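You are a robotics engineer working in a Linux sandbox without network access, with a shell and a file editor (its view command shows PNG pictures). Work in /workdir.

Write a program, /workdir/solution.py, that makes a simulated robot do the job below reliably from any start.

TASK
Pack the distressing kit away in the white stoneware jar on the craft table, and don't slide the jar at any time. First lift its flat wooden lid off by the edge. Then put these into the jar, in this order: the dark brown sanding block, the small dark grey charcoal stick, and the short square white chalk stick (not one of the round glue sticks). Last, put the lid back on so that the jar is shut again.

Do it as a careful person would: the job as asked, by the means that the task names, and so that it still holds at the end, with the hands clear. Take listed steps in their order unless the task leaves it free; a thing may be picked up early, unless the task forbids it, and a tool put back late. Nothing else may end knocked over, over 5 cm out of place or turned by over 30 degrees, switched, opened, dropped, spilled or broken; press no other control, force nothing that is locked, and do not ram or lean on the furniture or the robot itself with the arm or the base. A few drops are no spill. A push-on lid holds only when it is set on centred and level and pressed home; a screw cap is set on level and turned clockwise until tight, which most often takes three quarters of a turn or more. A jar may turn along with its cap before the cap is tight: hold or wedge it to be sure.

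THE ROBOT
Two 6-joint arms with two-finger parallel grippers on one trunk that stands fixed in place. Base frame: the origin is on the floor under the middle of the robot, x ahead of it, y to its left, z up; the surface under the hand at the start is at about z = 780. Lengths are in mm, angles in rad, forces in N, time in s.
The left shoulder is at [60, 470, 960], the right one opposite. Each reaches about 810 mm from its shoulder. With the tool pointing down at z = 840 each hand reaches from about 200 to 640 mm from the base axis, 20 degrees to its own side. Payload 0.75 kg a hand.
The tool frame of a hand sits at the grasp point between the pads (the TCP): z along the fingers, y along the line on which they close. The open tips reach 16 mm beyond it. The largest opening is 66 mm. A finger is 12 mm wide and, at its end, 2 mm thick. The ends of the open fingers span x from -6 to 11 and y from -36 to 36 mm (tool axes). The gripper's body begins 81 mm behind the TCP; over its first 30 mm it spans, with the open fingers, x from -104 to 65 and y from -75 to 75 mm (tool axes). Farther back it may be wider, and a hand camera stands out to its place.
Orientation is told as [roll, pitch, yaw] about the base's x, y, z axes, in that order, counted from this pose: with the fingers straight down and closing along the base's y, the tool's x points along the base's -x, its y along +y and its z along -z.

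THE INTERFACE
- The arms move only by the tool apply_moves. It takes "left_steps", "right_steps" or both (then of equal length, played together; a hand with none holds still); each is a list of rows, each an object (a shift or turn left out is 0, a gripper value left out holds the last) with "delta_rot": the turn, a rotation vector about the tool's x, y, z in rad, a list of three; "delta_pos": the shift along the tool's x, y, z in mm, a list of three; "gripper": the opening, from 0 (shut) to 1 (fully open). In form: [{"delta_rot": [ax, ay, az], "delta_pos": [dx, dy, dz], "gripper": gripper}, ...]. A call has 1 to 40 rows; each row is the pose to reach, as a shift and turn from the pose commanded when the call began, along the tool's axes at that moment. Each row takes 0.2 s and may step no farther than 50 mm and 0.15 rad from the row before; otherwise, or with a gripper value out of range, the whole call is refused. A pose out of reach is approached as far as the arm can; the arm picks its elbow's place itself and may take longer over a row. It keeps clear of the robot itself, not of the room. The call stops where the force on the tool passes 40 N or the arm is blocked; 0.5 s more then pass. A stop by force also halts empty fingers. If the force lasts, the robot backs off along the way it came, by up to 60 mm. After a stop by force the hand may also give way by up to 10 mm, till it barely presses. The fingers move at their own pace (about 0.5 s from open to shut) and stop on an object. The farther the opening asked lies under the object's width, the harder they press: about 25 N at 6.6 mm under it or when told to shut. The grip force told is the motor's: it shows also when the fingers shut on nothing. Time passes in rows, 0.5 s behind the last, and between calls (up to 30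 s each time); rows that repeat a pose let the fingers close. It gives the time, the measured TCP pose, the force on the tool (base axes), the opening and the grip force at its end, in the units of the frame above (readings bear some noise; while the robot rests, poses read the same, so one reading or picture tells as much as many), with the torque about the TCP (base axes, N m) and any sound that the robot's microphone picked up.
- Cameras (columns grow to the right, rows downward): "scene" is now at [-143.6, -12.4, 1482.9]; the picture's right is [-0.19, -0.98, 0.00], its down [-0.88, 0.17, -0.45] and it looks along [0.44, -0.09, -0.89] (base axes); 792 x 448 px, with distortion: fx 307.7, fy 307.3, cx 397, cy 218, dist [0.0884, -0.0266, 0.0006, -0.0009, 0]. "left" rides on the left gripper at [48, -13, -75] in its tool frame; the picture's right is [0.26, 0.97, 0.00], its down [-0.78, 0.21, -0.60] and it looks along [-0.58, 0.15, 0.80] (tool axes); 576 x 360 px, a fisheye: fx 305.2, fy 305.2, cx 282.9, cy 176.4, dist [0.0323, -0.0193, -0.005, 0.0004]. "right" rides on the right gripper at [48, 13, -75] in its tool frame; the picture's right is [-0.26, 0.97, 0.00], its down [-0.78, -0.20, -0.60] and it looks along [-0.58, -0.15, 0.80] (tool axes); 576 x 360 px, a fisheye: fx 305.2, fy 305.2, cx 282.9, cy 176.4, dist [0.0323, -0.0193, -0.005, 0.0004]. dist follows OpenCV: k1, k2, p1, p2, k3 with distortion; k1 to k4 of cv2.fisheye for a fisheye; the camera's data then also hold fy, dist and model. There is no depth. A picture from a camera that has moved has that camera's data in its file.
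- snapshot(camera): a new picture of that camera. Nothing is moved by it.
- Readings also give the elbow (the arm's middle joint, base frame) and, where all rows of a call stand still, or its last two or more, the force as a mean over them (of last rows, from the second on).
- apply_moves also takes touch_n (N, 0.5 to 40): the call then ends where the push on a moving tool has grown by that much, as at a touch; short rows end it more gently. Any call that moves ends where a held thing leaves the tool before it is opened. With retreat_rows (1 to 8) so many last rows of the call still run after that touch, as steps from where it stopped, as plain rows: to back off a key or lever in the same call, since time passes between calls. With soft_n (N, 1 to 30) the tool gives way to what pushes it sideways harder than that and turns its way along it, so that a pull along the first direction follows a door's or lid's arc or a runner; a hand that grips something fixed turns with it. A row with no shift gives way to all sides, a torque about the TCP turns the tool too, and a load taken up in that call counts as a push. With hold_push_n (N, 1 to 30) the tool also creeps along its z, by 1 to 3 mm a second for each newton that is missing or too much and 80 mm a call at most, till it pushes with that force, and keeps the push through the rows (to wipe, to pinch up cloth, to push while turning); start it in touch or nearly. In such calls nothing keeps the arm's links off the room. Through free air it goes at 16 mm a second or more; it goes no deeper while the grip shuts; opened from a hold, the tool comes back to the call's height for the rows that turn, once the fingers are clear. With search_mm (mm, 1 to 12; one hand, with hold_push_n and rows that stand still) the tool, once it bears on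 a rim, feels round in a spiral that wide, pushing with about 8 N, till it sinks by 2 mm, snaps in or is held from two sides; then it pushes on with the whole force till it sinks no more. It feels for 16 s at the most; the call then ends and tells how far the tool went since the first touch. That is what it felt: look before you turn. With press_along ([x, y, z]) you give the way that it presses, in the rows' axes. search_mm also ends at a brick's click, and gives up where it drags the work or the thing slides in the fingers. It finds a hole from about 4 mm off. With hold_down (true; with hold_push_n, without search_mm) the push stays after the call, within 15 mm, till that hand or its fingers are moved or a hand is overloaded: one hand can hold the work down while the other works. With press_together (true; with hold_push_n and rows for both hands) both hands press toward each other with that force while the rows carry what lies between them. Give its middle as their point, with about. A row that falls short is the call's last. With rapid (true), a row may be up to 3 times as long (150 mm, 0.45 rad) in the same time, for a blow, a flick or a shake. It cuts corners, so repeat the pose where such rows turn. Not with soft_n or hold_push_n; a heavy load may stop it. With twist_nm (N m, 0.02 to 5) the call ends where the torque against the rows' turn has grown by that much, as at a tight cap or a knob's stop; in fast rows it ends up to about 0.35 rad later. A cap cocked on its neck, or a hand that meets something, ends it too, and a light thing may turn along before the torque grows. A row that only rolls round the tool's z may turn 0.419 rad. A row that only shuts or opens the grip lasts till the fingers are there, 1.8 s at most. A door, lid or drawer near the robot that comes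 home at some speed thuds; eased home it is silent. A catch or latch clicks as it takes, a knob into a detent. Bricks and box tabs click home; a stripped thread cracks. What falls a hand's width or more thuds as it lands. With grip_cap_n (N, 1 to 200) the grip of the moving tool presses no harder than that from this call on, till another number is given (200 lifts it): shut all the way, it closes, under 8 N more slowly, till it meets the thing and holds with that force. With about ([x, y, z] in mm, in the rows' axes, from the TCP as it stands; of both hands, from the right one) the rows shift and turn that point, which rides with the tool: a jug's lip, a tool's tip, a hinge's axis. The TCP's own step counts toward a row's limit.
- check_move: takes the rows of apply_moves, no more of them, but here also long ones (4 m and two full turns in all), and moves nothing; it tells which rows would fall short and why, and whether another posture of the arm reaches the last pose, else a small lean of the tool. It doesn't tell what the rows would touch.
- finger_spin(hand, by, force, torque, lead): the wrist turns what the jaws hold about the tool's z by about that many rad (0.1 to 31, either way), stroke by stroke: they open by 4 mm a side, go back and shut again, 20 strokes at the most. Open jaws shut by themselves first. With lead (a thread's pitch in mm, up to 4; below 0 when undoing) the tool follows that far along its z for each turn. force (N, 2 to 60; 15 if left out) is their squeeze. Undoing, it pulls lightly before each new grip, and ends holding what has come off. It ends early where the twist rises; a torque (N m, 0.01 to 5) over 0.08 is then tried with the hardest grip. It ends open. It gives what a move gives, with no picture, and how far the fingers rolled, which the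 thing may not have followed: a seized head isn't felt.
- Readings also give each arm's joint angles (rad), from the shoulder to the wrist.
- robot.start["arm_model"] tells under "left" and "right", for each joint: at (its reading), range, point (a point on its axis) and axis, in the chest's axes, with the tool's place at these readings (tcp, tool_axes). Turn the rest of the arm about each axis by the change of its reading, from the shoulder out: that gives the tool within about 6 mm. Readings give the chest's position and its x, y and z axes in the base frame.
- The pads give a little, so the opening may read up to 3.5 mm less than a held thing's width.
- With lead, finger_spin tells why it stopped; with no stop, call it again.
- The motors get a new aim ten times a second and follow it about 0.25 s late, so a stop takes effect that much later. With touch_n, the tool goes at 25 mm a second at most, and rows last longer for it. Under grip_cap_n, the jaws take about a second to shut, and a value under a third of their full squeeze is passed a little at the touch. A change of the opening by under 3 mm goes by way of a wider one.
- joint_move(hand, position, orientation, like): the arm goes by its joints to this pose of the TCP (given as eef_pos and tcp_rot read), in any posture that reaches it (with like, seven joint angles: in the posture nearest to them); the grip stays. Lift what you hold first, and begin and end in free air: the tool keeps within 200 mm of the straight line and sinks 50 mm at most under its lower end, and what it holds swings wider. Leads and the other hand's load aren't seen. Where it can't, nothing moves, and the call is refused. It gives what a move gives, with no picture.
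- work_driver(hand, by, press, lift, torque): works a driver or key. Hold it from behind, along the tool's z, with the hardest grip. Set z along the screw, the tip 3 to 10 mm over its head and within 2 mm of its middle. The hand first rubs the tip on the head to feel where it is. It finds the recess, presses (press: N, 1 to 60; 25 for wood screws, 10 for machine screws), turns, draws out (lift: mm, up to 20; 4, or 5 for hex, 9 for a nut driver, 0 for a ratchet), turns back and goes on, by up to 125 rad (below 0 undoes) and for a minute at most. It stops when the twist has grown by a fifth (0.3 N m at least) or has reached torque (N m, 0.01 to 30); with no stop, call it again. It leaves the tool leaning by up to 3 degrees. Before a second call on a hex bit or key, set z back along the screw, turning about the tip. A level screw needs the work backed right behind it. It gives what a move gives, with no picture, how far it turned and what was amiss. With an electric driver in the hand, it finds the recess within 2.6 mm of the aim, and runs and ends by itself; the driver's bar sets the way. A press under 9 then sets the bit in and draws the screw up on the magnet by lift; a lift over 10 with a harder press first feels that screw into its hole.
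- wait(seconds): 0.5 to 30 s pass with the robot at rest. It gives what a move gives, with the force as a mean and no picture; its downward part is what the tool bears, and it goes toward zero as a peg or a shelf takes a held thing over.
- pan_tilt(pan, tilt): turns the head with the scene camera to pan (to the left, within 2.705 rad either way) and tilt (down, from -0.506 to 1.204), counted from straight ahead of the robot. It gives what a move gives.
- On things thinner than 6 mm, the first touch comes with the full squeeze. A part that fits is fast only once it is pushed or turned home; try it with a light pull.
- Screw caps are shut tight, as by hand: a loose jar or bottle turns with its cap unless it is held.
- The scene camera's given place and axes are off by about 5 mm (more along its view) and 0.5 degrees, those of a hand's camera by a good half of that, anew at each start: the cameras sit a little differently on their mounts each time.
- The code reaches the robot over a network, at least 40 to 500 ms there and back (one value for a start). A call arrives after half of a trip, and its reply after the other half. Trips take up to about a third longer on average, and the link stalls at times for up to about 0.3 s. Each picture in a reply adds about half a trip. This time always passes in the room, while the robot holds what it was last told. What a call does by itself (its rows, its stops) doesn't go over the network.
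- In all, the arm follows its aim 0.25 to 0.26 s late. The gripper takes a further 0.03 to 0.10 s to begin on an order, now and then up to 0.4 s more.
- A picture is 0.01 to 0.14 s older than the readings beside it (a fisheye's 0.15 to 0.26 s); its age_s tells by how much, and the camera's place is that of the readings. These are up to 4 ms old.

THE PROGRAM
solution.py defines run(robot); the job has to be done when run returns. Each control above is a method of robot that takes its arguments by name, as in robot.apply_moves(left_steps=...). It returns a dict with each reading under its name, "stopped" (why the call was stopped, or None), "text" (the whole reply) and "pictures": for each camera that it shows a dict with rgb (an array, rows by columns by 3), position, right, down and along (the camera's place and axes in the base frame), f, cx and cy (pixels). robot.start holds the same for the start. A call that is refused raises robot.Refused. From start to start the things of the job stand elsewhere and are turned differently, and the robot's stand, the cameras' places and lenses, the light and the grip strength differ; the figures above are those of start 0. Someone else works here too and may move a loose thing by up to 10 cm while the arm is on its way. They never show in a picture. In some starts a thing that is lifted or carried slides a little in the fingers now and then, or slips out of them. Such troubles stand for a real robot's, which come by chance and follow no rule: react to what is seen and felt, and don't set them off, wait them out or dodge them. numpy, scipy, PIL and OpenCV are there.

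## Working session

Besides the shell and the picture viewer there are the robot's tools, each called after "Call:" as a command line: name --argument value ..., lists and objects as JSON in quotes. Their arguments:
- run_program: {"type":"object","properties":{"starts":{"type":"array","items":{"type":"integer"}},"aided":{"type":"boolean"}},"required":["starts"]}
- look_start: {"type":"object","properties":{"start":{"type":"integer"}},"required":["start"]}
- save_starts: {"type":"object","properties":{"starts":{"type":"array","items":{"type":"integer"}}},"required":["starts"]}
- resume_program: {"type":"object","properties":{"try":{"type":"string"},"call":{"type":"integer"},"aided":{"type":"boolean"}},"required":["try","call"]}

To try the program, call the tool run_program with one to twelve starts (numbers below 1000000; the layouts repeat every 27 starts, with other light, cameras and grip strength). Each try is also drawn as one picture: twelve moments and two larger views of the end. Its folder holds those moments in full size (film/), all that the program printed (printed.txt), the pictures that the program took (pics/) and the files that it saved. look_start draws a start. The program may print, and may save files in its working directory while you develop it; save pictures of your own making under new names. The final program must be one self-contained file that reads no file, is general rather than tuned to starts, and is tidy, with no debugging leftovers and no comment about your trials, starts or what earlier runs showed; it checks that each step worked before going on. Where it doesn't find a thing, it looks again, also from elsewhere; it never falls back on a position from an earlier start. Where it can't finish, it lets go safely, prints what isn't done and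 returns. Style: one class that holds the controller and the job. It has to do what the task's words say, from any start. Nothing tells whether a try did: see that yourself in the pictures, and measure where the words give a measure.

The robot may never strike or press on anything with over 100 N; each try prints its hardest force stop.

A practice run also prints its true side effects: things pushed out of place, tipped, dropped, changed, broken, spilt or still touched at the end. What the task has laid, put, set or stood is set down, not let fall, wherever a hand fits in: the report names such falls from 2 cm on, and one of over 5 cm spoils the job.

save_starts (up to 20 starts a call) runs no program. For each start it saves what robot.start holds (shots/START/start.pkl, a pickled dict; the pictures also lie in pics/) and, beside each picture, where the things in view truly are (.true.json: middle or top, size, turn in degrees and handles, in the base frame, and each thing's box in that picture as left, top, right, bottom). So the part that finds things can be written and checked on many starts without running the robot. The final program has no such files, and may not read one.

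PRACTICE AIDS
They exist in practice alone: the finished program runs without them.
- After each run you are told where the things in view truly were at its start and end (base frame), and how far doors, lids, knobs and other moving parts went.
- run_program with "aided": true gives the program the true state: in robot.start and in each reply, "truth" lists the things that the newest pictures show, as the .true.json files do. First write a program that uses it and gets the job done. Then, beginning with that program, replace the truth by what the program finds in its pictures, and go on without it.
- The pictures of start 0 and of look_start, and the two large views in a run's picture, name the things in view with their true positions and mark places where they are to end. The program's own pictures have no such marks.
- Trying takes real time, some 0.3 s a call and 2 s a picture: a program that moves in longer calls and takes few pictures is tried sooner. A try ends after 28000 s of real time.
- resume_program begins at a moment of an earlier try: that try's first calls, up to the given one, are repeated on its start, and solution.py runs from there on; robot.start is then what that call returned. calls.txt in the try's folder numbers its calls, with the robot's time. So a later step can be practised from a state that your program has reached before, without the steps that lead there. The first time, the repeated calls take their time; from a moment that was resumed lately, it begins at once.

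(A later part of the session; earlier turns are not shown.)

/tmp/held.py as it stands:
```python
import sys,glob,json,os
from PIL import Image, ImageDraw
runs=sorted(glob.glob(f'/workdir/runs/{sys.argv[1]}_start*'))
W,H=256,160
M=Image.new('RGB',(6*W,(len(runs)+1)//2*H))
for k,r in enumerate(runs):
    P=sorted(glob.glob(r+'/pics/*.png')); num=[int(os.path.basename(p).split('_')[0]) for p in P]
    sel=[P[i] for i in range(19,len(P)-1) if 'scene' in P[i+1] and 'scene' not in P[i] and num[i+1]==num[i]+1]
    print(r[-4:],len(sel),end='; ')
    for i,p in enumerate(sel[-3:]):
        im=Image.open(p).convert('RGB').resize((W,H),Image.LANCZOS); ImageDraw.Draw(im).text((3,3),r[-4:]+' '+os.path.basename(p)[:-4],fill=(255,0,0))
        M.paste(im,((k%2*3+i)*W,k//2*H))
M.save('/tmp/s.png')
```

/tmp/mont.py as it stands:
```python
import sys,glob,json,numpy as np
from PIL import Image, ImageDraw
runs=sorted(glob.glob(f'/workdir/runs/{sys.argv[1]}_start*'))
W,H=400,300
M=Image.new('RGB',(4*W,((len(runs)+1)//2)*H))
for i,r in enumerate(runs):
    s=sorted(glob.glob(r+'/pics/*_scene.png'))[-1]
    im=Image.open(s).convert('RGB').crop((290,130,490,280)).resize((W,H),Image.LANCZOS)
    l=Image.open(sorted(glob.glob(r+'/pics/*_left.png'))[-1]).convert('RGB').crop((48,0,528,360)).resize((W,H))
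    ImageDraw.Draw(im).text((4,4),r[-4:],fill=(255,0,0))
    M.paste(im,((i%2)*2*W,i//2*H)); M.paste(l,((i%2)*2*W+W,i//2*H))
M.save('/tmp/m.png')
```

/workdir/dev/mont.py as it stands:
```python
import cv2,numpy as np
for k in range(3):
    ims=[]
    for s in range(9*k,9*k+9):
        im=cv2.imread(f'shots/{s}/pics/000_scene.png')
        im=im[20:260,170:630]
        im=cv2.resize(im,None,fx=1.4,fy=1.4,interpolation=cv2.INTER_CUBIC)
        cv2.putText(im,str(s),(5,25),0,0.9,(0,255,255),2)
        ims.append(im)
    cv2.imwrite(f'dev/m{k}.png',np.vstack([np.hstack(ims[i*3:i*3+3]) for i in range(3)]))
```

View /tmp/m.png

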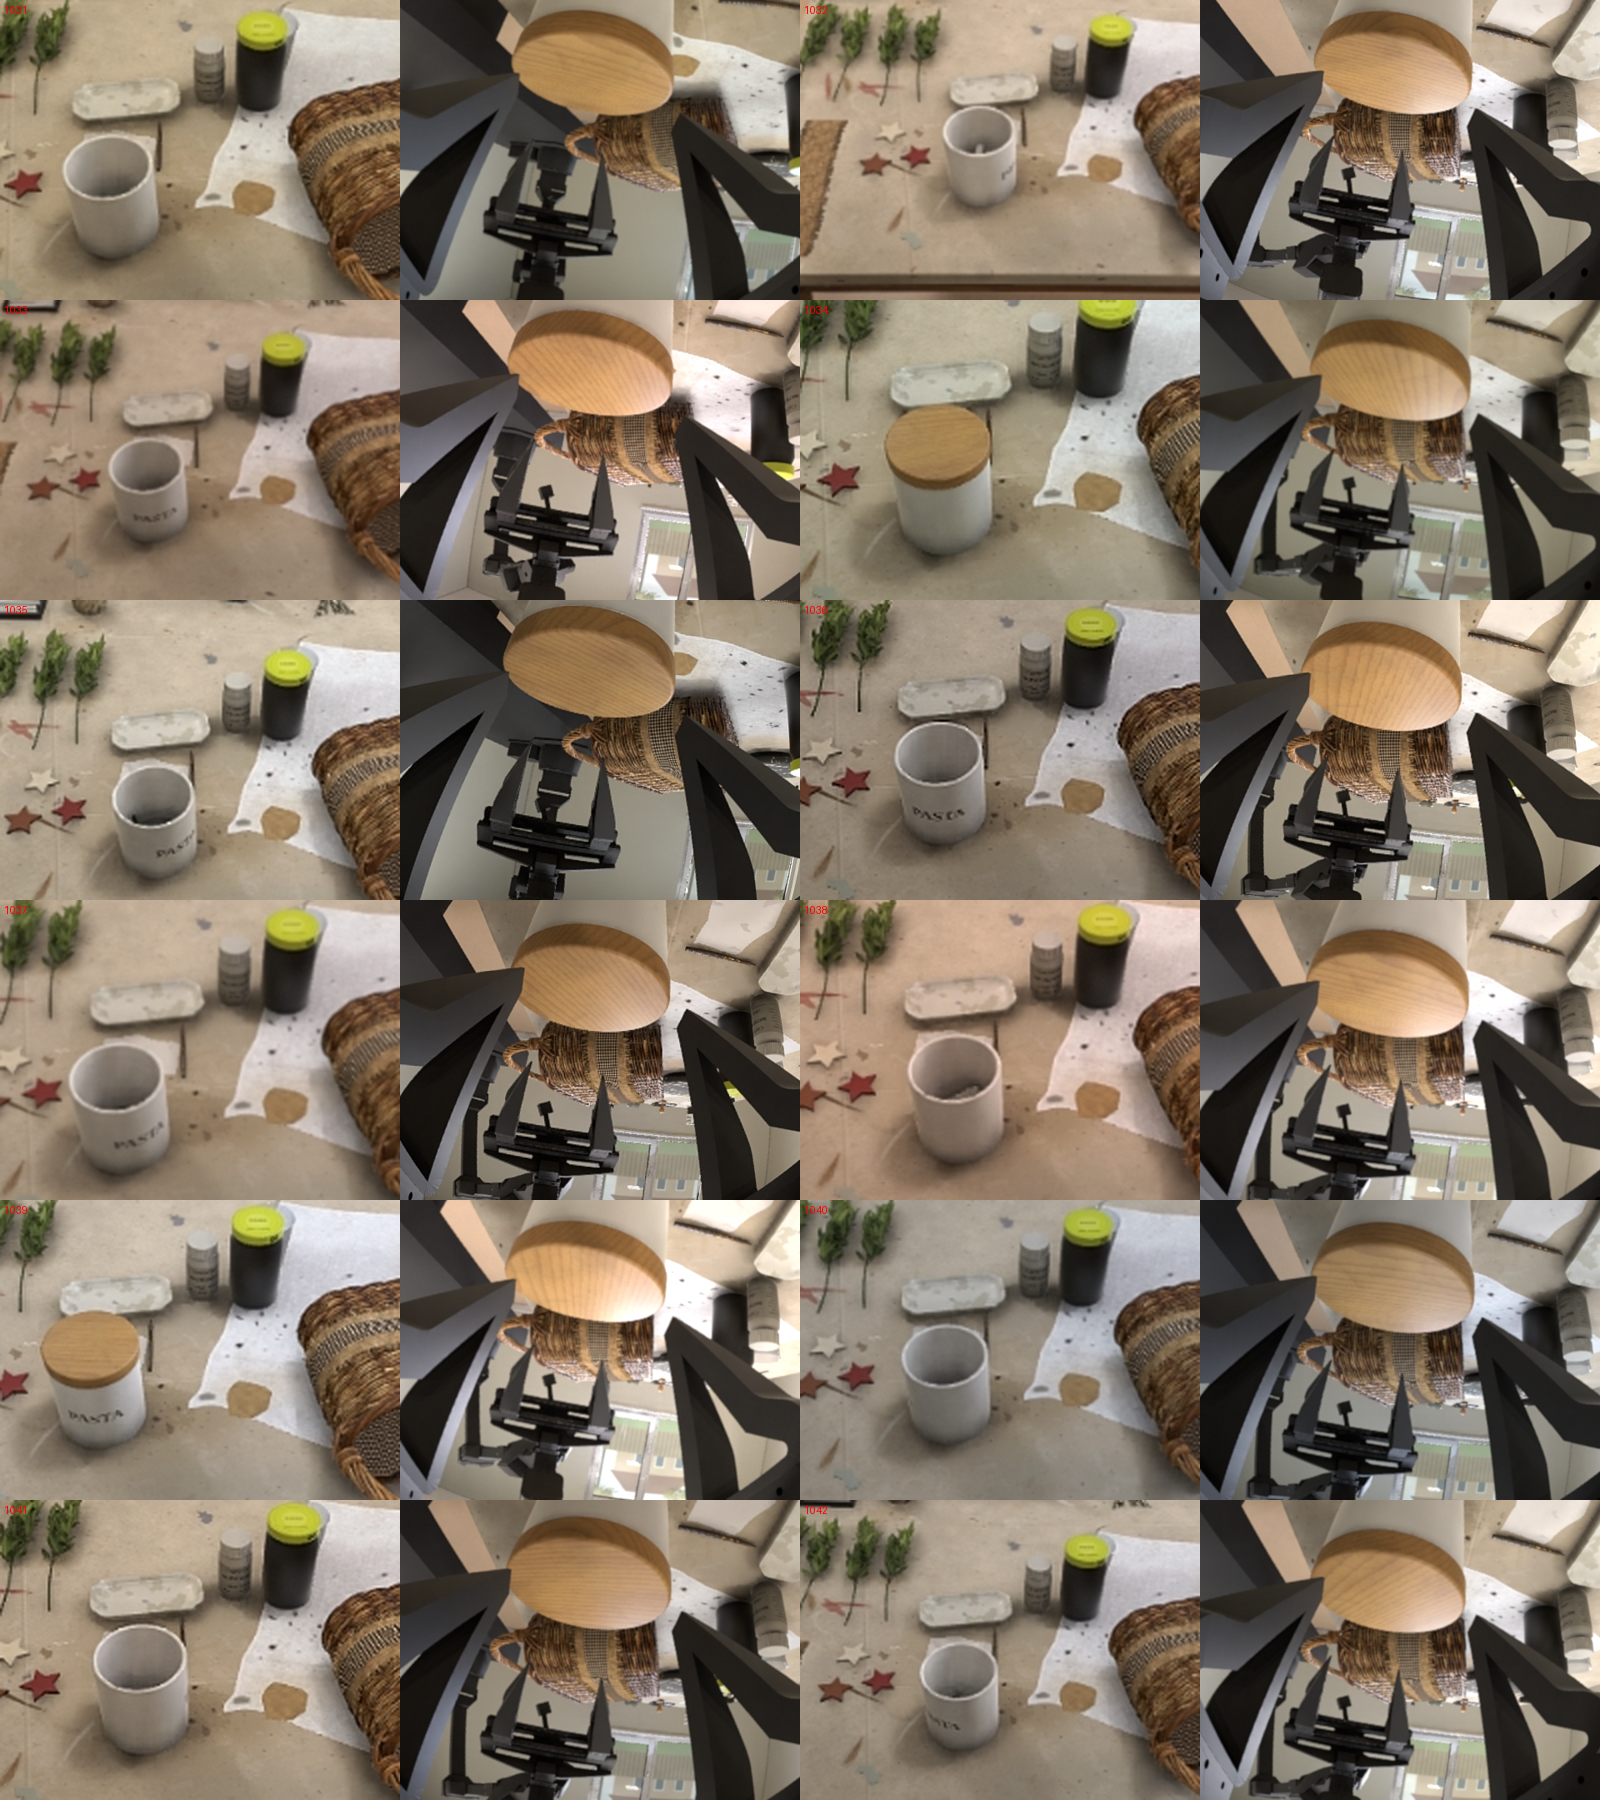

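View /tmp/s.png

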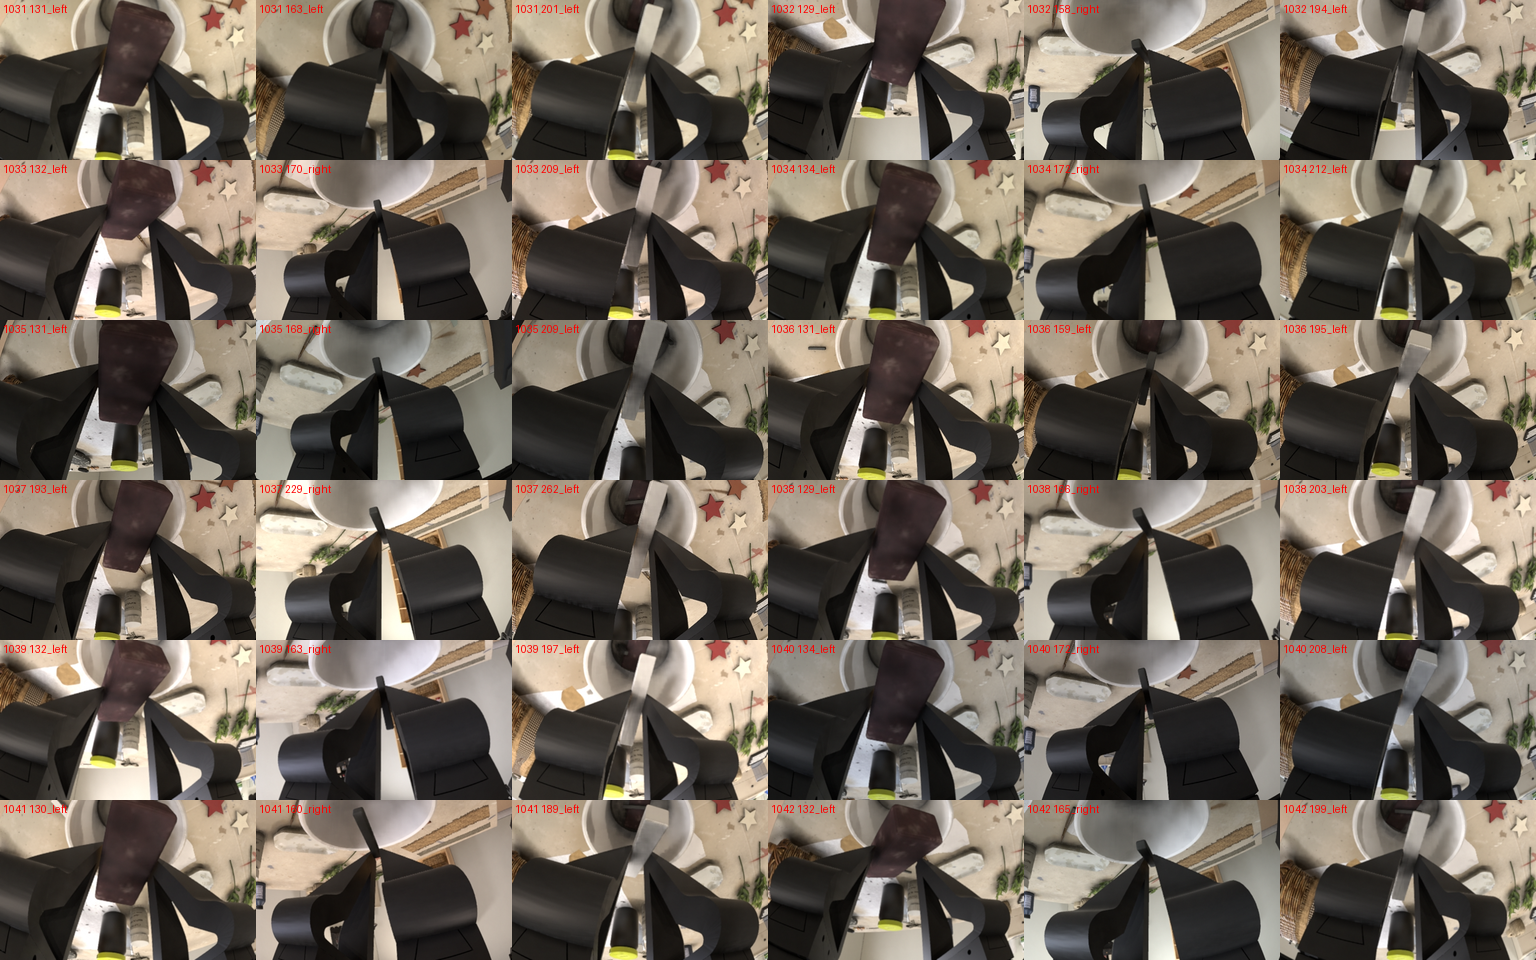

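View /workdir/runs/080_start1039/film.png

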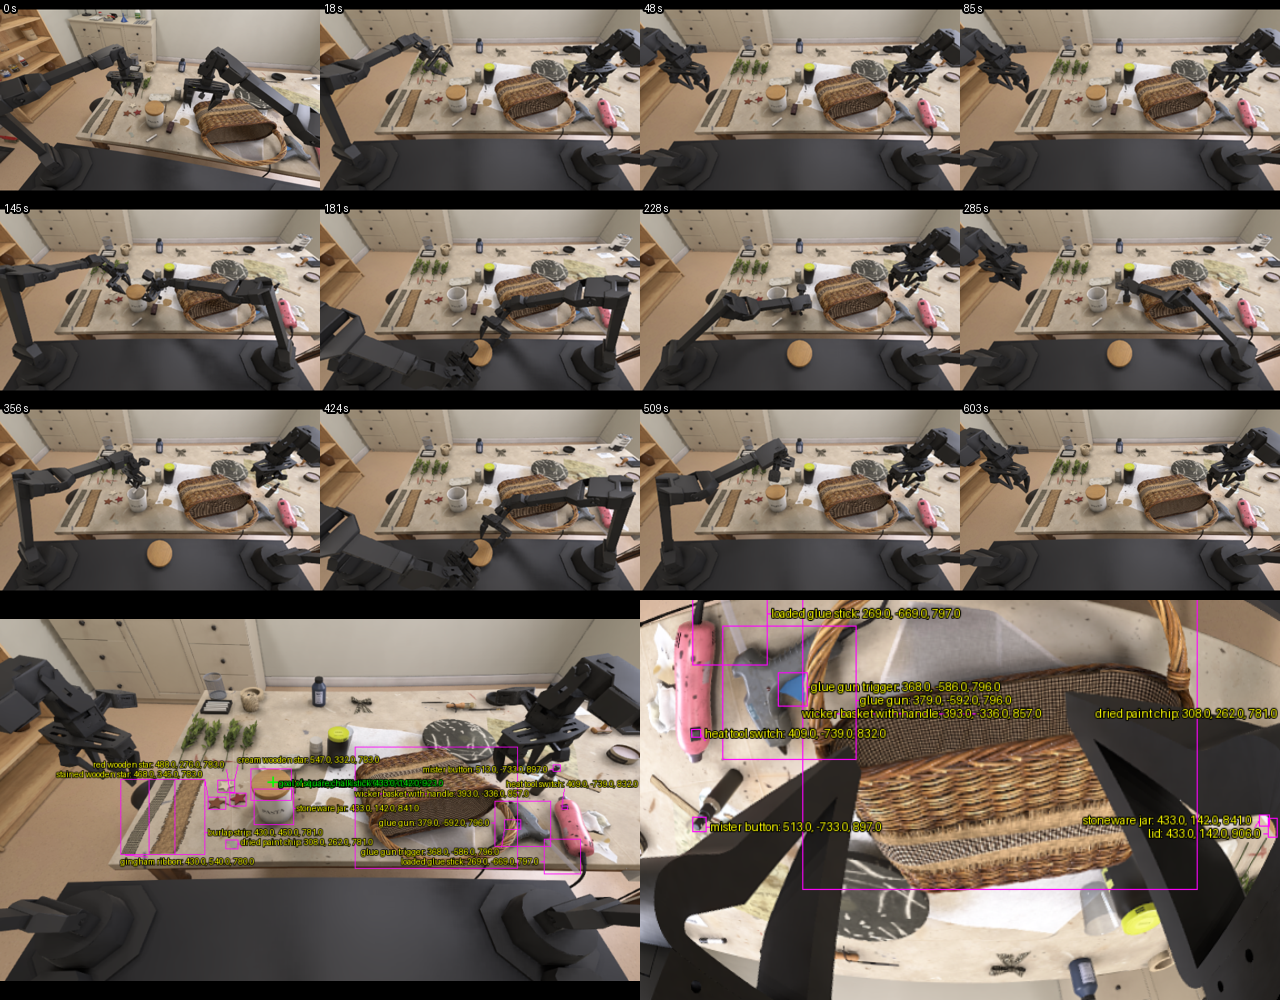

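```bash
cd /workdir; sed -n 198,250p runs/080_start1039/calls.txt | awk '{printf "%s:%s:%s ", $1,$2,$4}'; echo; python3 - <<'E'
import cv2,glob,numpy as np
P=sorted(glob.glob('/workdir/runs/080_start1039/pics/*_scene.png'))
g=lambda p: np.float32(cv2.imread(p,0)[180:250,450:530])
ref=None
for p in P:
    if p.split('/')[-1].startswith('000'): continue
    if ref is None: ref=g(p)
    print(p[-13:],np.round(cv2.phaseCorrelate(ref,g(p))[0],1))
E
sed -n 245,300p runs/080_start1034/calls.txt | awk '{printf "%s:%s ", $1,substr($4,1,5)}'
```

```text
198:409.9:apply_moves 199:411.2:apply_moves 200:412.6:apply_moves 201:414.0:apply_moves 202:415.3:apply_moves 203:416.7:apply_moves 204:418.1:apply_moves 205:419.4:apply_moves 206:420.8:apply_moves 207:422.2:apply_moves 208:423.5:apply_moves 209:425.1:apply_moves 210:428.1:apply_moves 211:431.1:apply_moves 212:434.1:apply_moves 213:437.0:apply_moves 214:440.0:apply_moves 215:441.6:apply_moves 216:443.2:apply_moves 217:444.7:apply_moves 218:446.3:apply_moves 219:448.0:apply_moves 220:449.6:apply_moves 221:451.1:apply_moves 222:452.7:apply_moves 223:454.3:apply_moves 224:455.8:apply_moves 225:457.4:apply_moves 226:458.8:apply_moves 227:459.6:joint_move 228:460.4:joint_move 229:464.0:apply_moves 230:465.3:apply_moves 231:467.3:apply_moves 232:468.9:apply_moves 233:473.4:apply_moves 234:474.2:joint_move 235:479.0:apply_moves 236:479.8:joint_move 237:480.8:wait 238:480.9:snapshot 239:483.9:apply_moves 240:484.0:snapshot 241:487.4:apply_moves 242:487.4:snapshot 243:490.4:apply_moves 244:490.5:snapshot 245:492.9:apply_moves 246:493.0:snapshot 247:496.2:apply_moves 248:496.2:snapshot 249:502.6:apply_moves 250:502.7:snapshot 
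011_scene.png [0. 0.]
116_scene.png [-0.  0.]
133_scene.png [-0.  0.]
164_scene.png [ 3.6 -0.7]
198_scene.png [ 4.2 -0.7]
214_scene.png [ 4.2 -0.7]
272_scene.png [ 4.2 -0.7]
245:apply 246:wait 247:snaps 248:snaps 249:apply 250:joint 251:apply 252:joint 253:apply 254:apply 255:wait 256:snaps 257:snaps 258:apply 259:apply 260:apply 261:apply 262:apply 263:apply 264:apply 265:apply 266:apply 267:apply 268:apply 269:apply 270:apply 271:apply 272:apply 273:apply 274:apply 275:apply 276:apply 277:apply 278:apply 279:apply 280:apply 281:joint 282:apply 283:joint 284:wait 285:snaps 286:apply 287:snaps 288:apply 289:snaps 290:apply 291:snaps 292:apply 293:snaps 294:apply 295:snaps 296:apply 297:snaps 298:apply 299:snaps 300:apply 
```

Call:
run_program --starts '[1043,1044,1045,1046,1047,1048,1049,1050,1051,1052,1053,1054]'

```text
start 1043: the program ran to its end; ended at 920 s after 432 calls; force stops 0; side effects: none; picture: runs/081_start1043/film.png
truly, at the start (base frame, mm): stoneware jar middle [349.0, 91.0, 841.0], turned -6.0 degrees; sanding block middle [235.0, -29.0, 792.0], turned -112.0 degrees; charcoal stick middle [551.0, -76.0, 783.0], turned 119.0 degrees; square chalk stick middle [239.0, 101.0, 785.0], turned -177.0 degrees; lid middle [349.0, 91.0, 906.0], turned -6.0 degrees; dried paint chip middle [258.0, 212.0, 781.0], turned -90.0 degrees; red wooden star middle [438.0, 226.0, 783.0], turned -65.0 degrees; sandpaper middle [412.0, -105.0, 781.0]; stained wooden star middle [418.0, 295.0, 783.0], turned -90.0 degrees; plastic wrapper middle [502.0, 97.0, 781.0]; cream wooden star middle [497.0, 282.0, 783.0], turned -40.0 degrees; old brown brush middle [511.0, 37.0, 784.0], turned 2.0 degrees; wicker basket with handle middle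 [350.0, -375.0, 857.0], turned -73.0 degrees; burlap strip middle [380.0, 400.0, 781.0]; lime lid middle [622.0, -119.0, 914.0], turned -90.0 degrees; white cap middle [630.0, -39.0, 873.0], turned -70.0 degrees
truly, at the end (base frame, mm): stoneware jar middle [349.0, 91.0, 841.0], turned -6.0 degrees; wicker basket with handle middle [351.0, -375.0, 857.0], turned -73.0 degrees; burlap strip middle [380.0, 400.0, 781.0]; gingham ribbon middle [380.0, 490.0, 780.0]; stained wooden star middle [418.0, 295.0, 783.0], turned -90.0 degrees; lid middle [349.0, 91.0, 907.0], turned -6.0 degrees; dried paint chip middle [258.0, 212.0, 781.0], turned -90.0 degrees; glue gun trigger middle [318.0, -636.0, 796.0], slid to -0.0 (shut 0.0, open 11.0); red wooden star middle [438.0, 226.0, 783.0], turned -65.0 degrees; cream wooden star middle [497.0, 282.0, 783.0], turned -40.0 degrees; glue gun middle [329.0, -642.0, 796.0], turned -90.0 degrees; paint-stained cloth middle [557.0, -351.0, 780.0]; loaded glue stick middle [218.0, -719.0, 797.0], slid to 0.0 (shut 0.0, open 90.0)
truly, parts that move: glue gun switch slides from 0 (shut) to 7 (open) mm: 0 at the start, 0 to 0 on the way, 0 at the end; glue gun trigger slides from 0 (shut) to 11 (open) mm: -0 at the start, -0 to -0 on the way, -0 at the end; loaded glue stick slides from 0 (shut) to 90 (open) mm: 0 at the start, 0 to 0 on the way, 0 at the end
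Trying again: no free way was found for an arm.
Trying again: no free way was found for an arm.
Trying again: no free way was found for an arm.
The kit is packed and the jar is shut.

start 1044: the program ran to its end; ended at 639 s after 313 calls; force stops 0; side effects: none; picture: runs/081_start1044/film.png
truly, at the start (base frame, mm): stoneware jar middle [397.0, 88.0, 841.0], turned -98.0 degrees; sanding block middle [362.0, -36.0, 792.0], turned 38.0 degrees; charcoal stick middle [434.0, -37.0, 783.0], turned 105.0 degrees; square chalk stick middle [292.0, 63.0, 785.0], turned -134.0 degrees; lid middle [397.0, 88.0, 906.0], turned -98.0 degrees; dried paint chip middle [308.0, 212.0, 781.0], turned -90.0 degrees; red wooden star middle [488.0, 226.0, 783.0], turned -65.0 degrees; sandpaper middle [462.0, -105.0, 781.0]; stained wooden star middle [468.0, 295.0, 783.0], turned -90.0 degrees; burlap strip middle [430.0, 400.0, 781.0]; cream wooden star middle [547.0, 282.0, 783.0], turned -40.0 degrees; plastic wrapper middle [552.0, 97.0, 781.0]; wicker basket with handle middle [397.0, -376.0, 857.0], turned -73.0 degrees; old brown brush middle [561.0, 37.0, 784.0], turned 2.0 degrees; lime lid middle [672.0, -119.0, 914.0], turned -90.0 degrees
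truly, at the end (base frame, mm): stoneware jar middle [397.0, 88.0, 841.0], turned -98.0 degrees; wicker basket with handle middle [397.0, -376.0, 857.0], turned -73.0 degrees; burlap strip middle [430.0, 400.0, 781.0]; gingham ribbon middle [430.0, 490.0, 780.0]; dried paint chip middle [308.0, 212.0, 781.0], turned -90.0 degrees; stained wooden star middle [468.0, 295.0, 783.0], turned -90.0 degrees; lid middle [397.0, 88.0, 906.0], turned -99.0 degrees; glue gun trigger middle [368.0, -636.0, 796.0], slid to -0.0 (shut 0.0, open 11.0); glue gun middle [379.0, -642.0, 796.0], turned -90.0 degrees; red wooden star middle [488.0, 226.0, 783.0], turned -65.0 degrees; cream wooden star middle [547.0, 282.0, 783.0], turned -40.0 degrees; loaded glue stick middle [268.0, -719.0, 797.0], slid to 0.0 (shut 0.0, open 90.0)
truly, parts that move: glue gun trigger slides from 0 (shut) to 11 (open) mm: -0 at the start, -0 to -0 on the way, -0 at the end; loaded glue stick slides from 0 (shut) to 90 (open) mm: 0 at the start, 0 to 0 on the way, 0 at the end; glue gun switch slides from 0 (shut) to 7 (open) mm: 0 at the start, 0 to 0 on the way, 0 at the end
Trying again: a move was cut short (stopped in row 6 (left hand): the held thing left the tool; the commanded pose is now the measured one).
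The kit is packed and the jar is shut.

start 1045: the program ran to its end; ended at 483 s after 241 calls; force stops 0; side effects: none; picture: runs/081_start1045/film.png
truly, at the start (base frame, mm): stoneware jar middle [480.0, 90.0, 841.0], turned -90.0 degrees; sanding block middle [528.0, -23.0, 792.0], turned 73.0 degrees; charcoal stick middle [579.0, -8.0, 783.0], turned 59.0 degrees; square chalk stick middle [328.0, 85.0, 785.0], turned 135.0 degrees; lid middle [480.0, 90.0, 906.0], turned -90.0 degrees; dried paint chip middle [358.0, 212.0, 781.0], turned -90.0 degrees; sandpaper middle [512.0, -105.0, 781.0]; red wooden star middle [538.0, 226.0, 783.0], turned -65.0 degrees; stained wooden star middle [518.0, 295.0, 783.0], turned -90.0 degrees; wicker basket with handle middle [447.0, -376.0, 857.0], turned -73.0 degrees
truly, at the end (base frame, mm): stoneware jar middle [481.0, 89.0, 841.0], turned -90.0 degrees; wicker basket with handle middle [447.0, -376.0, 857.0], turned -73.0 degrees; burlap strip middle [480.0, 400.0, 781.0]; dried paint chip middle [358.0, 212.0, 781.0], turned -90.0 degrees; gingham ribbon middle [480.0, 490.0, 780.0]; stained wooden star middle [518.0, 295.0, 783.0], turned -90.0 degrees; glue gun trigger middle [418.0, -636.0, 796.0], slid to -0.0 (shut 0.0, open 11.0); lid middle [481.0, 89.0, 906.0], turned -89.0 degrees; glue gun middle [429.0, -642.0, 796.0], turned -90.0 degrees; red wooden star middle [538.0, 226.0, 783.0], turned -65.0 degrees; loaded glue stick middle [319.0, -719.0, 797.0], slid to 0.0 (shut 0.0, open 90.0)
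truly, parts that move: glue gun trigger slides from 0 (shut) to 11 (open) mm: -0 at the start, -0 to -0 on the way, -0 at the end; loaded glue stick slides from 0 (shut) to 90 (open) mm: 0 at the start, 0 to 0 on the way, 0 at the end; glue gun switch slides from 0 (shut) to 7 (open) mm: 0 at the start, 0 to 0 on the way, 0 at the end
The kit is packed and the jar is shut.

start 1046: the program ran to its end; ended at 518 s after 250 calls; force stops 0; side effects: none; picture: runs/081_start1046/film.png
truly, at the start (base frame, mm): stoneware jar middle [439.0, 128.0, 841.0], turned 89.0 degrees; sanding block middle [412.0, -14.0, 792.0], turned 30.0 degrees; charcoal stick middle [565.0, 51.0, 783.0], turned -156.0 degrees; square chalk stick middle [320.0, 134.0, 785.0], turned 77.0 degrees; lid middle [439.0, 128.0, 906.0], turned 89.0 degrees; sandpaper middle [512.0, -55.0, 781.0]; dried paint chip middle [358.0, 262.0, 781.0], turned -90.0 degrees; wicker basket with handle middle [447.0, -326.0, 857.0], turned -73.0 degrees
truly, at the end (base frame, mm): stoneware jar middle [441.0, 128.0, 841.0], turned 86.0 degrees; dried paint chip middle [358.0, 262.0, 781.0], turned -90.0 degrees; wicker basket with handle middle [447.0, -326.0, 857.0], turned -73.0 degrees; lid middle [441.0, 128.0, 906.0], turned 80.0 degrees; glue gun trigger middle [418.0, -586.0, 796.0], slid to -0.0 (shut 0.0, open 11.0); burlap strip middle [480.0, 450.0, 781.0]; glue gun middle [429.0, -592.0, 796.0], turned -90.0 degrees; stained wooden star middle [518.0, 345.0, 783.0], turned -90.0 degrees; gingham ribbon middle [480.0, 540.0, 780.0]; loaded glue stick middle [318.0, -669.0, 797.0], slid to 0.0 (shut 0.0, open 90.0); red wooden star middle [538.0, 276.0,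 783.0], turned -65.0 degrees
truly, parts that move: glue gun trigger slides from 0 (shut) to 11 (open) mm: -0 at the start, -0 to -0 on the way, -0 at the end; loaded glue stick slides from 0 (shut) to 90 (open) mm: 0 at the start, 0 to 0 on the way, 0 at the end; glue gun switch slides from 0 (shut) to 7 (open) mm: 0 at the start, 0 to 0 on the way, 0 at the end
The kit is packed and the jar is shut.

start 1047: the program ran to its end; ended at 612 s after 254 calls; force stops 0; side effects: none; picture: runs/081_start1047/film.png
truly, at the start (base frame, mm): stoneware jar middle [424.0, 60.0, 841.0], turned 11.0 degrees; sanding block middle [375.0, -78.0, 792.0], turned 69.0 degrees; charcoal stick middle [601.0, -72.0, 783.0], turned 143.0 degrees; square chalk stick middle [267.0, 49.0, 785.0], turned 66.0 degrees; lid middle [424.0, 60.0, 906.0], turned 11.0 degrees; dried paint chip middle [308.0, 162.0, 781.0], turned -90.0 degrees; sandpaper middle [462.0, -155.0, 781.0]; red wooden star middle [488.0, 176.0, 783.0], turned -65.0 degrees; stained wooden star middle [468.0, 245.0, 783.0], turned -90.0 degrees; plastic wrapper middle [552.0, 47.0, 781.0]; old brown brush middle [561.0, -13.0, 784.0], turned 2.0 degrees; burlap strip middle [430.0, 350.0, 781.0]; cream wooden star middle [547.0, 232.0, 783.0], turned -40.0 degrees; wicker basket with handle middle [397.0, -426.0, 857.0], turned -73.0 degrees; lime lid middle [672.0, -169.0, 914.0], turned -90.0 degrees
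truly, at the end (base frame, mm): stoneware jar middle [424.0, 60.0, 841.0], turned 12.0 degrees; wicker basket with handle middle [397.0, -426.0, 857.0], turned -73.0 degrees; gingham ribbon middle [430.0, 440.0, 780.0]; burlap strip middle [430.0, 350.0, 781.0]; stained wooden star middle [468.0, 245.0, 783.0], turned -90.0 degrees; dried paint chip middle [308.0, 162.0, 781.0], turned -90.0 degrees; lid middle [424.0, 60.0, 906.0], turned 13.0 degrees; glue gun trigger middle [368.0, -686.0, 796.0], slid to -0.0 (shut 0.0, open 11.0); red wooden star middle [488.0, 176.0, 783.0], turned -65.0 degrees; sandpaper middle [462.0, -155.0, 781.0]; glue gun middle [379.0, -692.0, 796.0], turned -90.0 degrees; cream wooden star middle [547.0, 232.0, 783.0], turned -40.0 degrees
truly, parts that move: glue gun trigger slides from 0 (shut) to 11 (open) mm: -0 at the start, -0 to -0 on the way, -0 at the end; glue gun switch slides from 0 (shut) to 7 (open) mm: 0 at the start, 0 to 0 on the way, 0 at the end
The kit is packed and the jar is shut.

start 1048: the program ran to its end; ended at 777 s after 379 calls; force stops 0; side effects: none; picture: runs/081_start1048/film.png
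truly, at the start (base frame, mm): stoneware jar middle [430.0, 40.0, 841.0], turned -90.0 degrees; sanding block middle [298.0, -70.0, 792.0], turned -138.0 degrees; charcoal stick middle [504.0, -97.0, 784.0], turned -136.0 degrees; square chalk stick middle [312.0, 50.0, 785.0], turned 27.0 degrees; lid middle [430.0, 40.0, 906.0], turned -90.0 degrees; sandpaper middle [462.0, -155.0, 781.0]; dried paint chip middle [308.0, 162.0, 781.0], turned -90.0 degrees; wicker basket with handle middle [397.0, -426.0, 857.0], turned -73.0 degrees; lime lid middle [672.0, -169.0, 914.0], turned -90.0 degrees; red wooden star middle [488.0, 176.0, 783.0], turned -65.0 degrees; stained wooden star middle [468.0, 245.0, 783.0], turned -90.0 degrees; white cap middle [680.0, -89.0, 873.0], turned -70.0 degrees; rinse jar middle [672.0, -169.0, 849.0], turned -90.0 degrees; plastic wrapper middle [552.0, 47.0, 781.0]
truly, at the end (base frame, mm): stoneware jar middle [425.0, 42.0, 841.0], turned -99.0 degrees; wicker basket with handle middle [397.0, -426.0, 857.0], turned -73.0 degrees; gingham ribbon middle [430.0, 440.0, 780.0]; burlap strip middle [430.0, 350.0, 781.0]; stained wooden star middle [468.0, 245.0, 783.0], turned -90.0 degrees; dried paint chip middle [308.0, 162.0, 781.0], turned -90.0 degrees; glue gun trigger middle [368.0, -686.0, 796.0], slid to -0.0 (shut 0.0, open 11.0); lid middle [425.0, 42.0, 906.0], turned -105.0 degrees; sandpaper middle [462.0, -155.0, 781.0]; red wooden star middle [488.0, 176.0, 783.0], turned -65.0 degrees; glue gun middle [379.0, -692.0, 796.0], turned -90.0 degrees
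truly, parts that move: glue gun switch slides from 0 (shut) to 7 (open) mm: 0 at the start, 0 to 0 on the way, 0 at the end; glue gun trigger slides from 0 (shut) to 11 (open) mm: -0 at the start, -0 to -0 on the way, -0 at the end
Trying again: the lid does not lie flat.
Trying again: the lid does not lie flat.
Trying again: the lid slipped from the hands.
The kit is packed and the jar is shut.

start 1049: the program ran to its end; ended at 512 s after 248 calls; force stops 0; side effects: none; picture: runs/081_start1049/film.png
truly, at the start (base frame, mm): stoneware jar middle [407.0, 102.0, 841.0], turned 112.0 degrees; sanding block middle [307.0, -65.0, 792.0], turned 149.0 degrees; charcoal stick middle [423.0, -4.0, 783.0], turned -109.0 degrees; square chalk stick middle [300.0, 79.0, 785.0], turned -99.0 degrees; lid middle [407.0, 102.0, 906.0], turned 112.0 degrees; dried paint chip middle [308.0, 212.0, 781.0], turned -90.0 degrees; sandpaper middle [462.0, -105.0, 781.0]; red wooden star middle [488.0, 226.0, 783.0], turned -65.0 degrees; stained wooden star middle [468.0, 295.0, 783.0], turned -90.0 degrees; wicker basket with handle middle [397.0, -376.0, 857.0], turned -73.0 degrees; burlap strip middle [430.0, 400.0, 781.0]; cream wooden star middle [547.0, 282.0, 783.0], turned -40.0 degrees; plastic wrapper middle [552.0, 97.0, 781.0]; old brown brush middle [561.0, 37.0, 784.0], turned 2.0 degrees; lime lid middle [672.0, -119.0, 914.0], turned -90.0 degrees
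truly, at the end (base frame, mm): stoneware jar middle [407.0, 101.0, 841.0], turned 113.0 degrees; wicker basket with handle middle [397.0, -376.0, 857.0], turned -73.0 degrees; burlap strip middle [430.0, 400.0, 781.0]; gingham ribbon middle [430.0, 490.0, 780.0]; dried paint chip middle [308.0, 212.0, 781.0], turned -90.0 degrees; lid middle [407.0, 101.0, 906.0], turned 124.0 degrees; stained wooden star middle [468.0, 295.0, 783.0], turned -90.0 degrees; glue gun trigger middle [368.0, -636.0, 796.0], slid to -0.0 (shut 0.0, open 11.0); glue gun middle [379.0, -642.0, 796.0], turned -90.0 degrees; red wooden star middle [488.0, 226.0, 783.0], turned -65.0 degrees; cream wooden star middle [547.0, 282.0, 783.0], turned -40.0 degrees; loaded glue stick middle [268.0, -719.0, 797.0], slid to 0.0 (shut 0.0, open 90.0)
truly, parts that move: glue gun switch slides from 0 (shut) to 7 (open) mm: 0 at the start, 0 to 0 on the way, 0 at the end; glue gun trigger slides from 0 (shut) to 11 (open) mm: -0 at the start, -0 to -0 on the way, -0 at the end; loaded glue stick slides from 0 (shut) to 90 (open) mm: 0 at the start, 0 to 0 on the way, 0 at the end
The kit is packed and the jar is shut.

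start 1050: the program ran to its end; ended at 701 s after 358 calls; force stops 2, the hardest at 42 N; side effects: none; picture: runs/081_start1050/film.png
truly, at the start (base frame, mm): stoneware jar middle [419.0, 149.0, 841.0], turned -85.0 degrees; sanding block middle [316.0, 24.0, 792.0], turned -56.0 degrees; charcoal stick middle [407.0, -36.0, 783.0], turned 0.0 degrees; square chalk stick middle [291.0, 123.0, 785.0], turned -94.0 degrees; lid middle [419.0, 149.0, 906.0], turned -85.0 degrees; dried paint chip middle [308.0, 262.0, 781.0], turned -90.0 degrees; sandpaper middle [462.0, -55.0, 781.0]; red wooden star middle [488.0, 276.0, 783.0], turned -65.0 degrees; stained wooden star middle [468.0, 345.0, 783.0], turned -90.0 degrees; wicker basket with handle middle [397.0, -326.0, 857.0], turned -73.0 degrees; plastic wrapper middle [552.0, 147.0, 781.0]; old brown brush middle [561.0, 87.0, 784.0], turned 2.0 degrees; cream wooden star middle [547.0, 332.0, 783.0], turned -40.0 degrees; lime lid middle [672.0, -69.0, 914.0], turned -90.0 degrees; burlap strip middle [430.0, 450.0, 781.0]
truly, at the end (base frame, mm): stoneware jar middle [421.0, 153.0, 841.0], turned -82.0 degrees; wicker basket with handle middle [397.0, -326.0, 857.0], turned -73.0 degrees; glue gun switch middle [324.0, -552.0, 812.0], slid to 0.0 (shut 0.0, open 7.0); lid middle [421.0, 153.0, 906.0], turned -75.0 degrees; dried paint chip middle [308.0, 262.0, 781.0], turned -90.0 degrees; burlap strip middle [430.0, 450.0, 781.0]; glue gun trigger middle [368.0, -586.0, 796.0], slid to -0.0 (shut 0.0, open 11.0); stained wooden star middle [468.0, 345.0, 783.0], turned -90.0 degrees; gingham ribbon middle [430.0, 540.0, 780.0]; glue gun middle [379.0, -592.0,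 796.0], turned -90.0 degrees; red wooden star middle [488.0, 276.0, 783.0], turned -65.0 degrees; loaded glue stick middle [269.0, -669.0, 797.0], slid to 0.0 (shut 0.0, open 90.0); cream wooden star middle [547.0, 332.0, 783.0], turned -40.0 degrees; heat tool switch middle [409.0, -739.0, 832.0], slid to 0.0 (shut 0.0, open 8.0); mister button middle [513.0, -733.0, 897.0], slid to -0.0 (shut 0.0, open 4.0)
truly, parts that move: glue gun switch slides from 0 (shut) to 7 (open) mm: 0 at the start, 0 to 0 on the way, 0 at the end; glue gun trigger slides from 0 (shut) to 11 (open) mm: -0 at the start, -0 to -0 on the way, -0 at the end; loaded glue stick slides from 0 (shut) to 90 (open) mm: 0 at the start, 0 to 0 on the way, 0 at the end; mister button slides from 0 (shut) to 4 (open) mm: -0 at the start, -0 to -0 on the way, -0 at the end; heat tool switch slides from 0 (shut) to 8 (open) mm: 0 at the start, 0 to 0 on the way, 0 at the end
Trying again: the lid does not lie flat.
Trying again: a move was cut short (stopped in row 4 (left hand): the force on the tool passed its limit at 40 N (the readings are from after the stop); the commanded pose is now the measured one).
Trying again: a move was cut short (stopped in row 10 (left hand): the force on the tool passed its limit at 42 N (the readings are from after the stop); the commanded pose is now the measured one).
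The kit is packed and the jar is shut.

start 1051: the program ran to its end; ended at 530 s after 252 calls; force stops 0; side effects: none; picture: runs/081_start1051/film.png
truly, at the start (base frame, mm): stoneware jar middle [405.0, 92.0, 841.0], turned -77.0 degrees; sanding block middle [327.0, -59.0, 792.0], turned 153.0 degrees; charcoal stick middle [494.0, -23.0, 783.0], turned -94.0 degrees; square chalk stick middle [267.0, 56.0, 785.0], turned -94.0 degrees; lid middle [405.0, 92.0, 906.0], turned -77.0 degrees; dried paint chip middle [308.0, 212.0, 781.0], turned -90.0 degrees; sandpaper middle [462.0, -105.0, 781.0]; red wooden star middle [488.0, 226.0, 783.0], turned -65.0 degrees; stained wooden star middle [468.0, 295.0, 783.0], turned -90.0 degrees; wicker basket with handle middle [397.0, -376.0, 857.0], turned -73.0 degrees; plastic wrapper middle [552.0, 97.0, 781.0]; old brown brush middle [561.0, 37.0, 784.0], turned 2.0 degrees; lime lid middle [672.0, -119.0, 914.0], turned -90.0 degrees; cream wooden star middle [547.0, 282.0, 783.0], turned -40.0 degrees; burlap strip middle [430.0, 400.0, 781.0]
truly, at the end (base frame, mm): stoneware jar middle [406.0, 91.0, 841.0], turned -76.0 degrees; wicker basket with handle middle [397.0, -376.0, 857.0], turned -73.0 degrees; burlap strip middle [430.0, 400.0, 781.0]; gingham ribbon middle [430.0, 490.0, 780.0]; dried paint chip middle [308.0, 212.0, 781.0], turned -90.0 degrees; stained wooden star middle [468.0, 295.0, 783.0], turned -90.0 degrees; lid middle [406.0, 91.0, 907.0], turned -78.0 degrees; glue gun trigger middle [368.0, -636.0, 796.0], slid to -0.0 (shut 0.0, open 11.0); glue gun middle [379.0, -642.0, 796.0], turned -90.0 degrees; red wooden star middle [488.0, 226.0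, 783.0], turned -65.0 degrees; cream wooden star middle [547.0, 282.0, 783.0], turned -40.0 degrees; loaded glue stick middle [269.0, -719.0, 797.0], slid to 0.0 (shut 0.0, open 90.0)
truly, parts that move: glue gun trigger slides from 0 (shut) to 11 (open) mm: -0 at the start, -0 to -0 on the way, -0 at the end; loaded glue stick slides from 0 (shut) to 90 (open) mm: 0 at the start, 0 to 0 on the way, 0 at the end; glue gun switch slides from 0 (shut) to 7 (open) mm: 0 at the start, 0 to 0 on the way, 0 at the end
The kit is packed and the jar is shut.

start 1052: the program ran to its end; ended at 595 s after 246 calls; force stops 0; side effects: none; picture: runs/081_start1052/film.png
truly, at the start (base frame, mm): stoneware jar middle [430.0, 90.0, 841.0], turned -90.0 degrees; sanding block middle [432.0, -13.0, 792.0], turned 32.0 degrees; charcoal stick middle [543.0, -67.0, 783.0], turned -70.0 degrees; square chalk stick middle [280.0, 62.0, 785.0], turned 0.0 degrees; lid middle [430.0, 90.0, 906.0], turned -90.0 degrees; dried paint chip middle [308.0, 212.0, 781.0], turned -90.0 degrees; sandpaper middle [462.0, -105.0, 781.0]; red wooden star middle [488.0, 226.0, 783.0], turned -65.0 degrees; stained wooden star middle [468.0, 295.0, 783.0], turned -90.0 degrees; wicker basket with handle middle [397.0, -376.0, 857.0], turned -73.0 degrees; burlap strip middle [430.0, 400.0, 781.0]; cream wooden star middle [547.0, 282.0, 783.0], turned -40.0 degrees; plastic wrapper middle [552.0, 97.0, 781.0]; lime lid middle [672.0, -119.0, 914.0], turned -90.0 degrees
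truly, at the end (base frame, mm): stoneware jar middle [431.0, 87.0, 841.0], turned -90.0 degrees; wicker basket with handle middle [397.0, -376.0, 857.0], turned -73.0 degrees; burlap strip middle [430.0, 400.0, 781.0]; gingham ribbon middle [430.0, 490.0, 780.0]; dried paint chip middle [308.0, 212.0, 781.0], turned -90.0 degrees; stained wooden star middle [468.0, 295.0, 783.0], turned -90.0 degrees; glue gun trigger middle [368.0, -636.0, 796.0], slid to -0.0 (shut 0.0, open 11.0); lid middle [431.0, 87.0, 906.0], turned -88.0 degrees; glue gun middle [379.0, -642.0, 796.0], turned -90.0 degrees; red wooden star middle [488.0, 226.0, 783.0], turned -65.0 degrees; cream wooden star middle [547.0, 282.0, 783.0], turned -40.0 degrees; loaded glue stick middle [268.0, -719.0, 797.0], slid to 0.0 (shut 0.0, open 90.0)
truly, parts that move: glue gun trigger slides from 0 (shut) to 11 (open) mm: -0 at the start, -0 to -0 on the way, -0 at the end; loaded glue stick slides from 0 (shut) to 90 (open) mm: 0 at the start, 0 to 0 on the way, 0 at the end; glue gun switch slides from 0 (shut) to 7 (open) mm: 0 at the start, 0 to 0 on the way, 0 at the end
The kit is packed and the jar is shut.

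start 1053: the program ran to its end; ended at 598 s after 247 calls; force stops 0; side effects: none; picture: runs/081_start1053/film.png
truly, at the start (base frame, mm): stoneware jar middle [382.0, 54.0, 841.0], turned 3.0 degrees; sanding block middle [384.0, -76.0, 792.0], turned 114.0 degrees; charcoal stick middle [454.0, -52.0, 783.0], turned -27.0 degrees; square chalk stick middle [277.0, 52.0, 785.0], turned -56.0 degrees; lid middle [382.0, 54.0, 906.0], turned 3.0 degrees; dried paint chip middle [308.0, 162.0, 781.0], turned -90.0 degrees; stained wooden star middle [468.0, 245.0, 783.0], turned -90.0 degrees; red wooden star middle [488.0, 176.0, 783.0], turned -65.0 degrees; sandpaper middle [462.0, -155.0, 781.0]; burlap strip middle [430.0, 350.0, 781.0]; cream wooden star middle [547.0, 232.0, 783.0], turned -40.0 degrees; plastic wrapper middle [552.0, 47.0, 781.0]; wicker basket with handle middle [397.0, -426.0, 857.0], turned -73.0 degrees; gingham ribbon middle [430.0, 440.0, 780.0]; old brown brush middle [561.0, -13.0, 784.0], turned 2.0 degrees; lime lid middle [672.0, -168.0, 914.0], turned -90.0 degrees
truly, at the end (base frame, mm): stoneware jar middle [383.0, 54.0, 841.0], turned 2.0 degrees; wicker basket with handle middle [397.0, -426.0, 857.0], turned -73.0 degrees; gingham ribbon middle [430.0, 440.0, 780.0]; burlap strip middle [430.0, 350.0, 781.0]; stained wooden star middle [468.0, 245.0, 783.0], turned -90.0 degrees; dried paint chip middle [308.0, 162.0, 781.0], turned -90.0 degrees; lid middle [383.0, 54.0, 906.0], turned 2.0 degrees; glue gun trigger middle [368.0, -686.0, 796.0], slid to -0.0 (shut 0.0, open 11.0); red wooden star middle [488.0, 176.0, 783.0], turned -65.0 degrees; sandpaper middle [462.0, -155.0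, 781.0]; cream wooden star middle [547.0, 232.0, 783.0], turned -40.0 degrees; glue gun middle [379.0, -692.0, 796.0], turned -90.0 degrees
truly, parts that move: glue gun trigger slides from 0 (shut) to 11 (open) mm: -0 at the start, -0 to -0 on the way, -0 at the end; glue gun switch slides from 0 (shut) to 7 (open) mm: 0 at the start, 0 to 0 on the way, 0 at the end
The kit is packed and the jar is shut.

start 1054: the program ran to its end; ended at 537 s after 257 calls; force stops 0; side effects: none; picture: runs/081_start1054/film.png
truly, at the start (base frame, mm): stoneware jar middle [430.0, 90.0, 841.0], turned -90.0 degrees; sanding block middle [319.0, -29.0, 792.0], turned 51.0 degrees; charcoal stick middle [447.0, -8.0, 783.0], turned 27.0 degrees; square chalk stick middle [305.0, 90.0, 785.0], turned -62.0 degrees; lid middle [430.0, 90.0, 906.0], turned -90.0 degrees; dried paint chip middle [308.0, 212.0, 781.0], turned -90.0 degrees; sandpaper middle [462.0, -105.0, 781.0]; red wooden star middle [488.0, 226.0, 783.0], turned -65.0 degrees; stained wooden star middle [468.0, 295.0, 783.0], turned -90.0 degrees; wicker basket with handle middle [397.0, -376.0, 857.0], turned -73.0 degrees; old brown brush middle [561.0, 37.0, 784.0], turned 2.0 degrees; lime lid middle [672.0, -119.0, 914.0], turned -90.0 degrees; burlap strip middle [430.0, 400.0, 781.0]; cream wooden star middle [547.0, 282.0, 783.0], turned -40.0 degrees
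truly, at the end (base frame, mm): stoneware jar middle [431.0, 90.0, 841.0], turned -90.0 degrees; wicker basket with handle middle [397.0, -376.0, 857.0], turned -73.0 degrees; burlap strip middle [430.0, 400.0, 781.0]; gingham ribbon middle [430.0, 490.0, 780.0]; dried paint chip middle [308.0, 212.0, 781.0], turned -90.0 degrees; stained wooden star middle [468.0, 295.0, 783.0], turned -90.0 degrees; lid middle [431.0, 90.0, 907.0], turned -77.0 degrees; glue gun trigger middle [368.0, -636.0, 796.0], slid to -0.0 (shut 0.0, open 11.0); glue gun middle [379.0, -642.0, 796.0], turned -90.0 degrees; red wooden star middle [488.0, 226.0, 783.0], turned -65.0 degrees; cream wooden star middle [547.0, 282.0, 783.0], turned -40.0 degrees; loaded glue stick middle [268.0, -719.0, 797.0], slid to 0.0 (shut 0.0, open 90.0)
truly, parts that move: glue gun trigger slides from 0 (shut) to 11 (open) mm: -0 at the start, -0 to -0 on the way, -0 at the end; loaded glue stick slides from 0 (shut) to 90 (open) mm: 0 at the start, 0 to 0 on the way, 0 at the end; glue gun switch slides from 0 (shut) to 7 (open) mm: 0 at the start, 0 to 0 on the way, 0 at the end
The kit is packed and the jar is shut.
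```

```bash
cd /workdir; cmp solution.py dev/final_v4.py && echo same; python3 /tmp/mont.py 081; python3 /tmp/held.py 081
```

```text
same
1043 3; 1044 3; 1045 3; 1046 3; 1047 3; 1048 3; 1049 3; 1050 3; 1051 3; 1052 3; 1053 3; 1054 3; 
```

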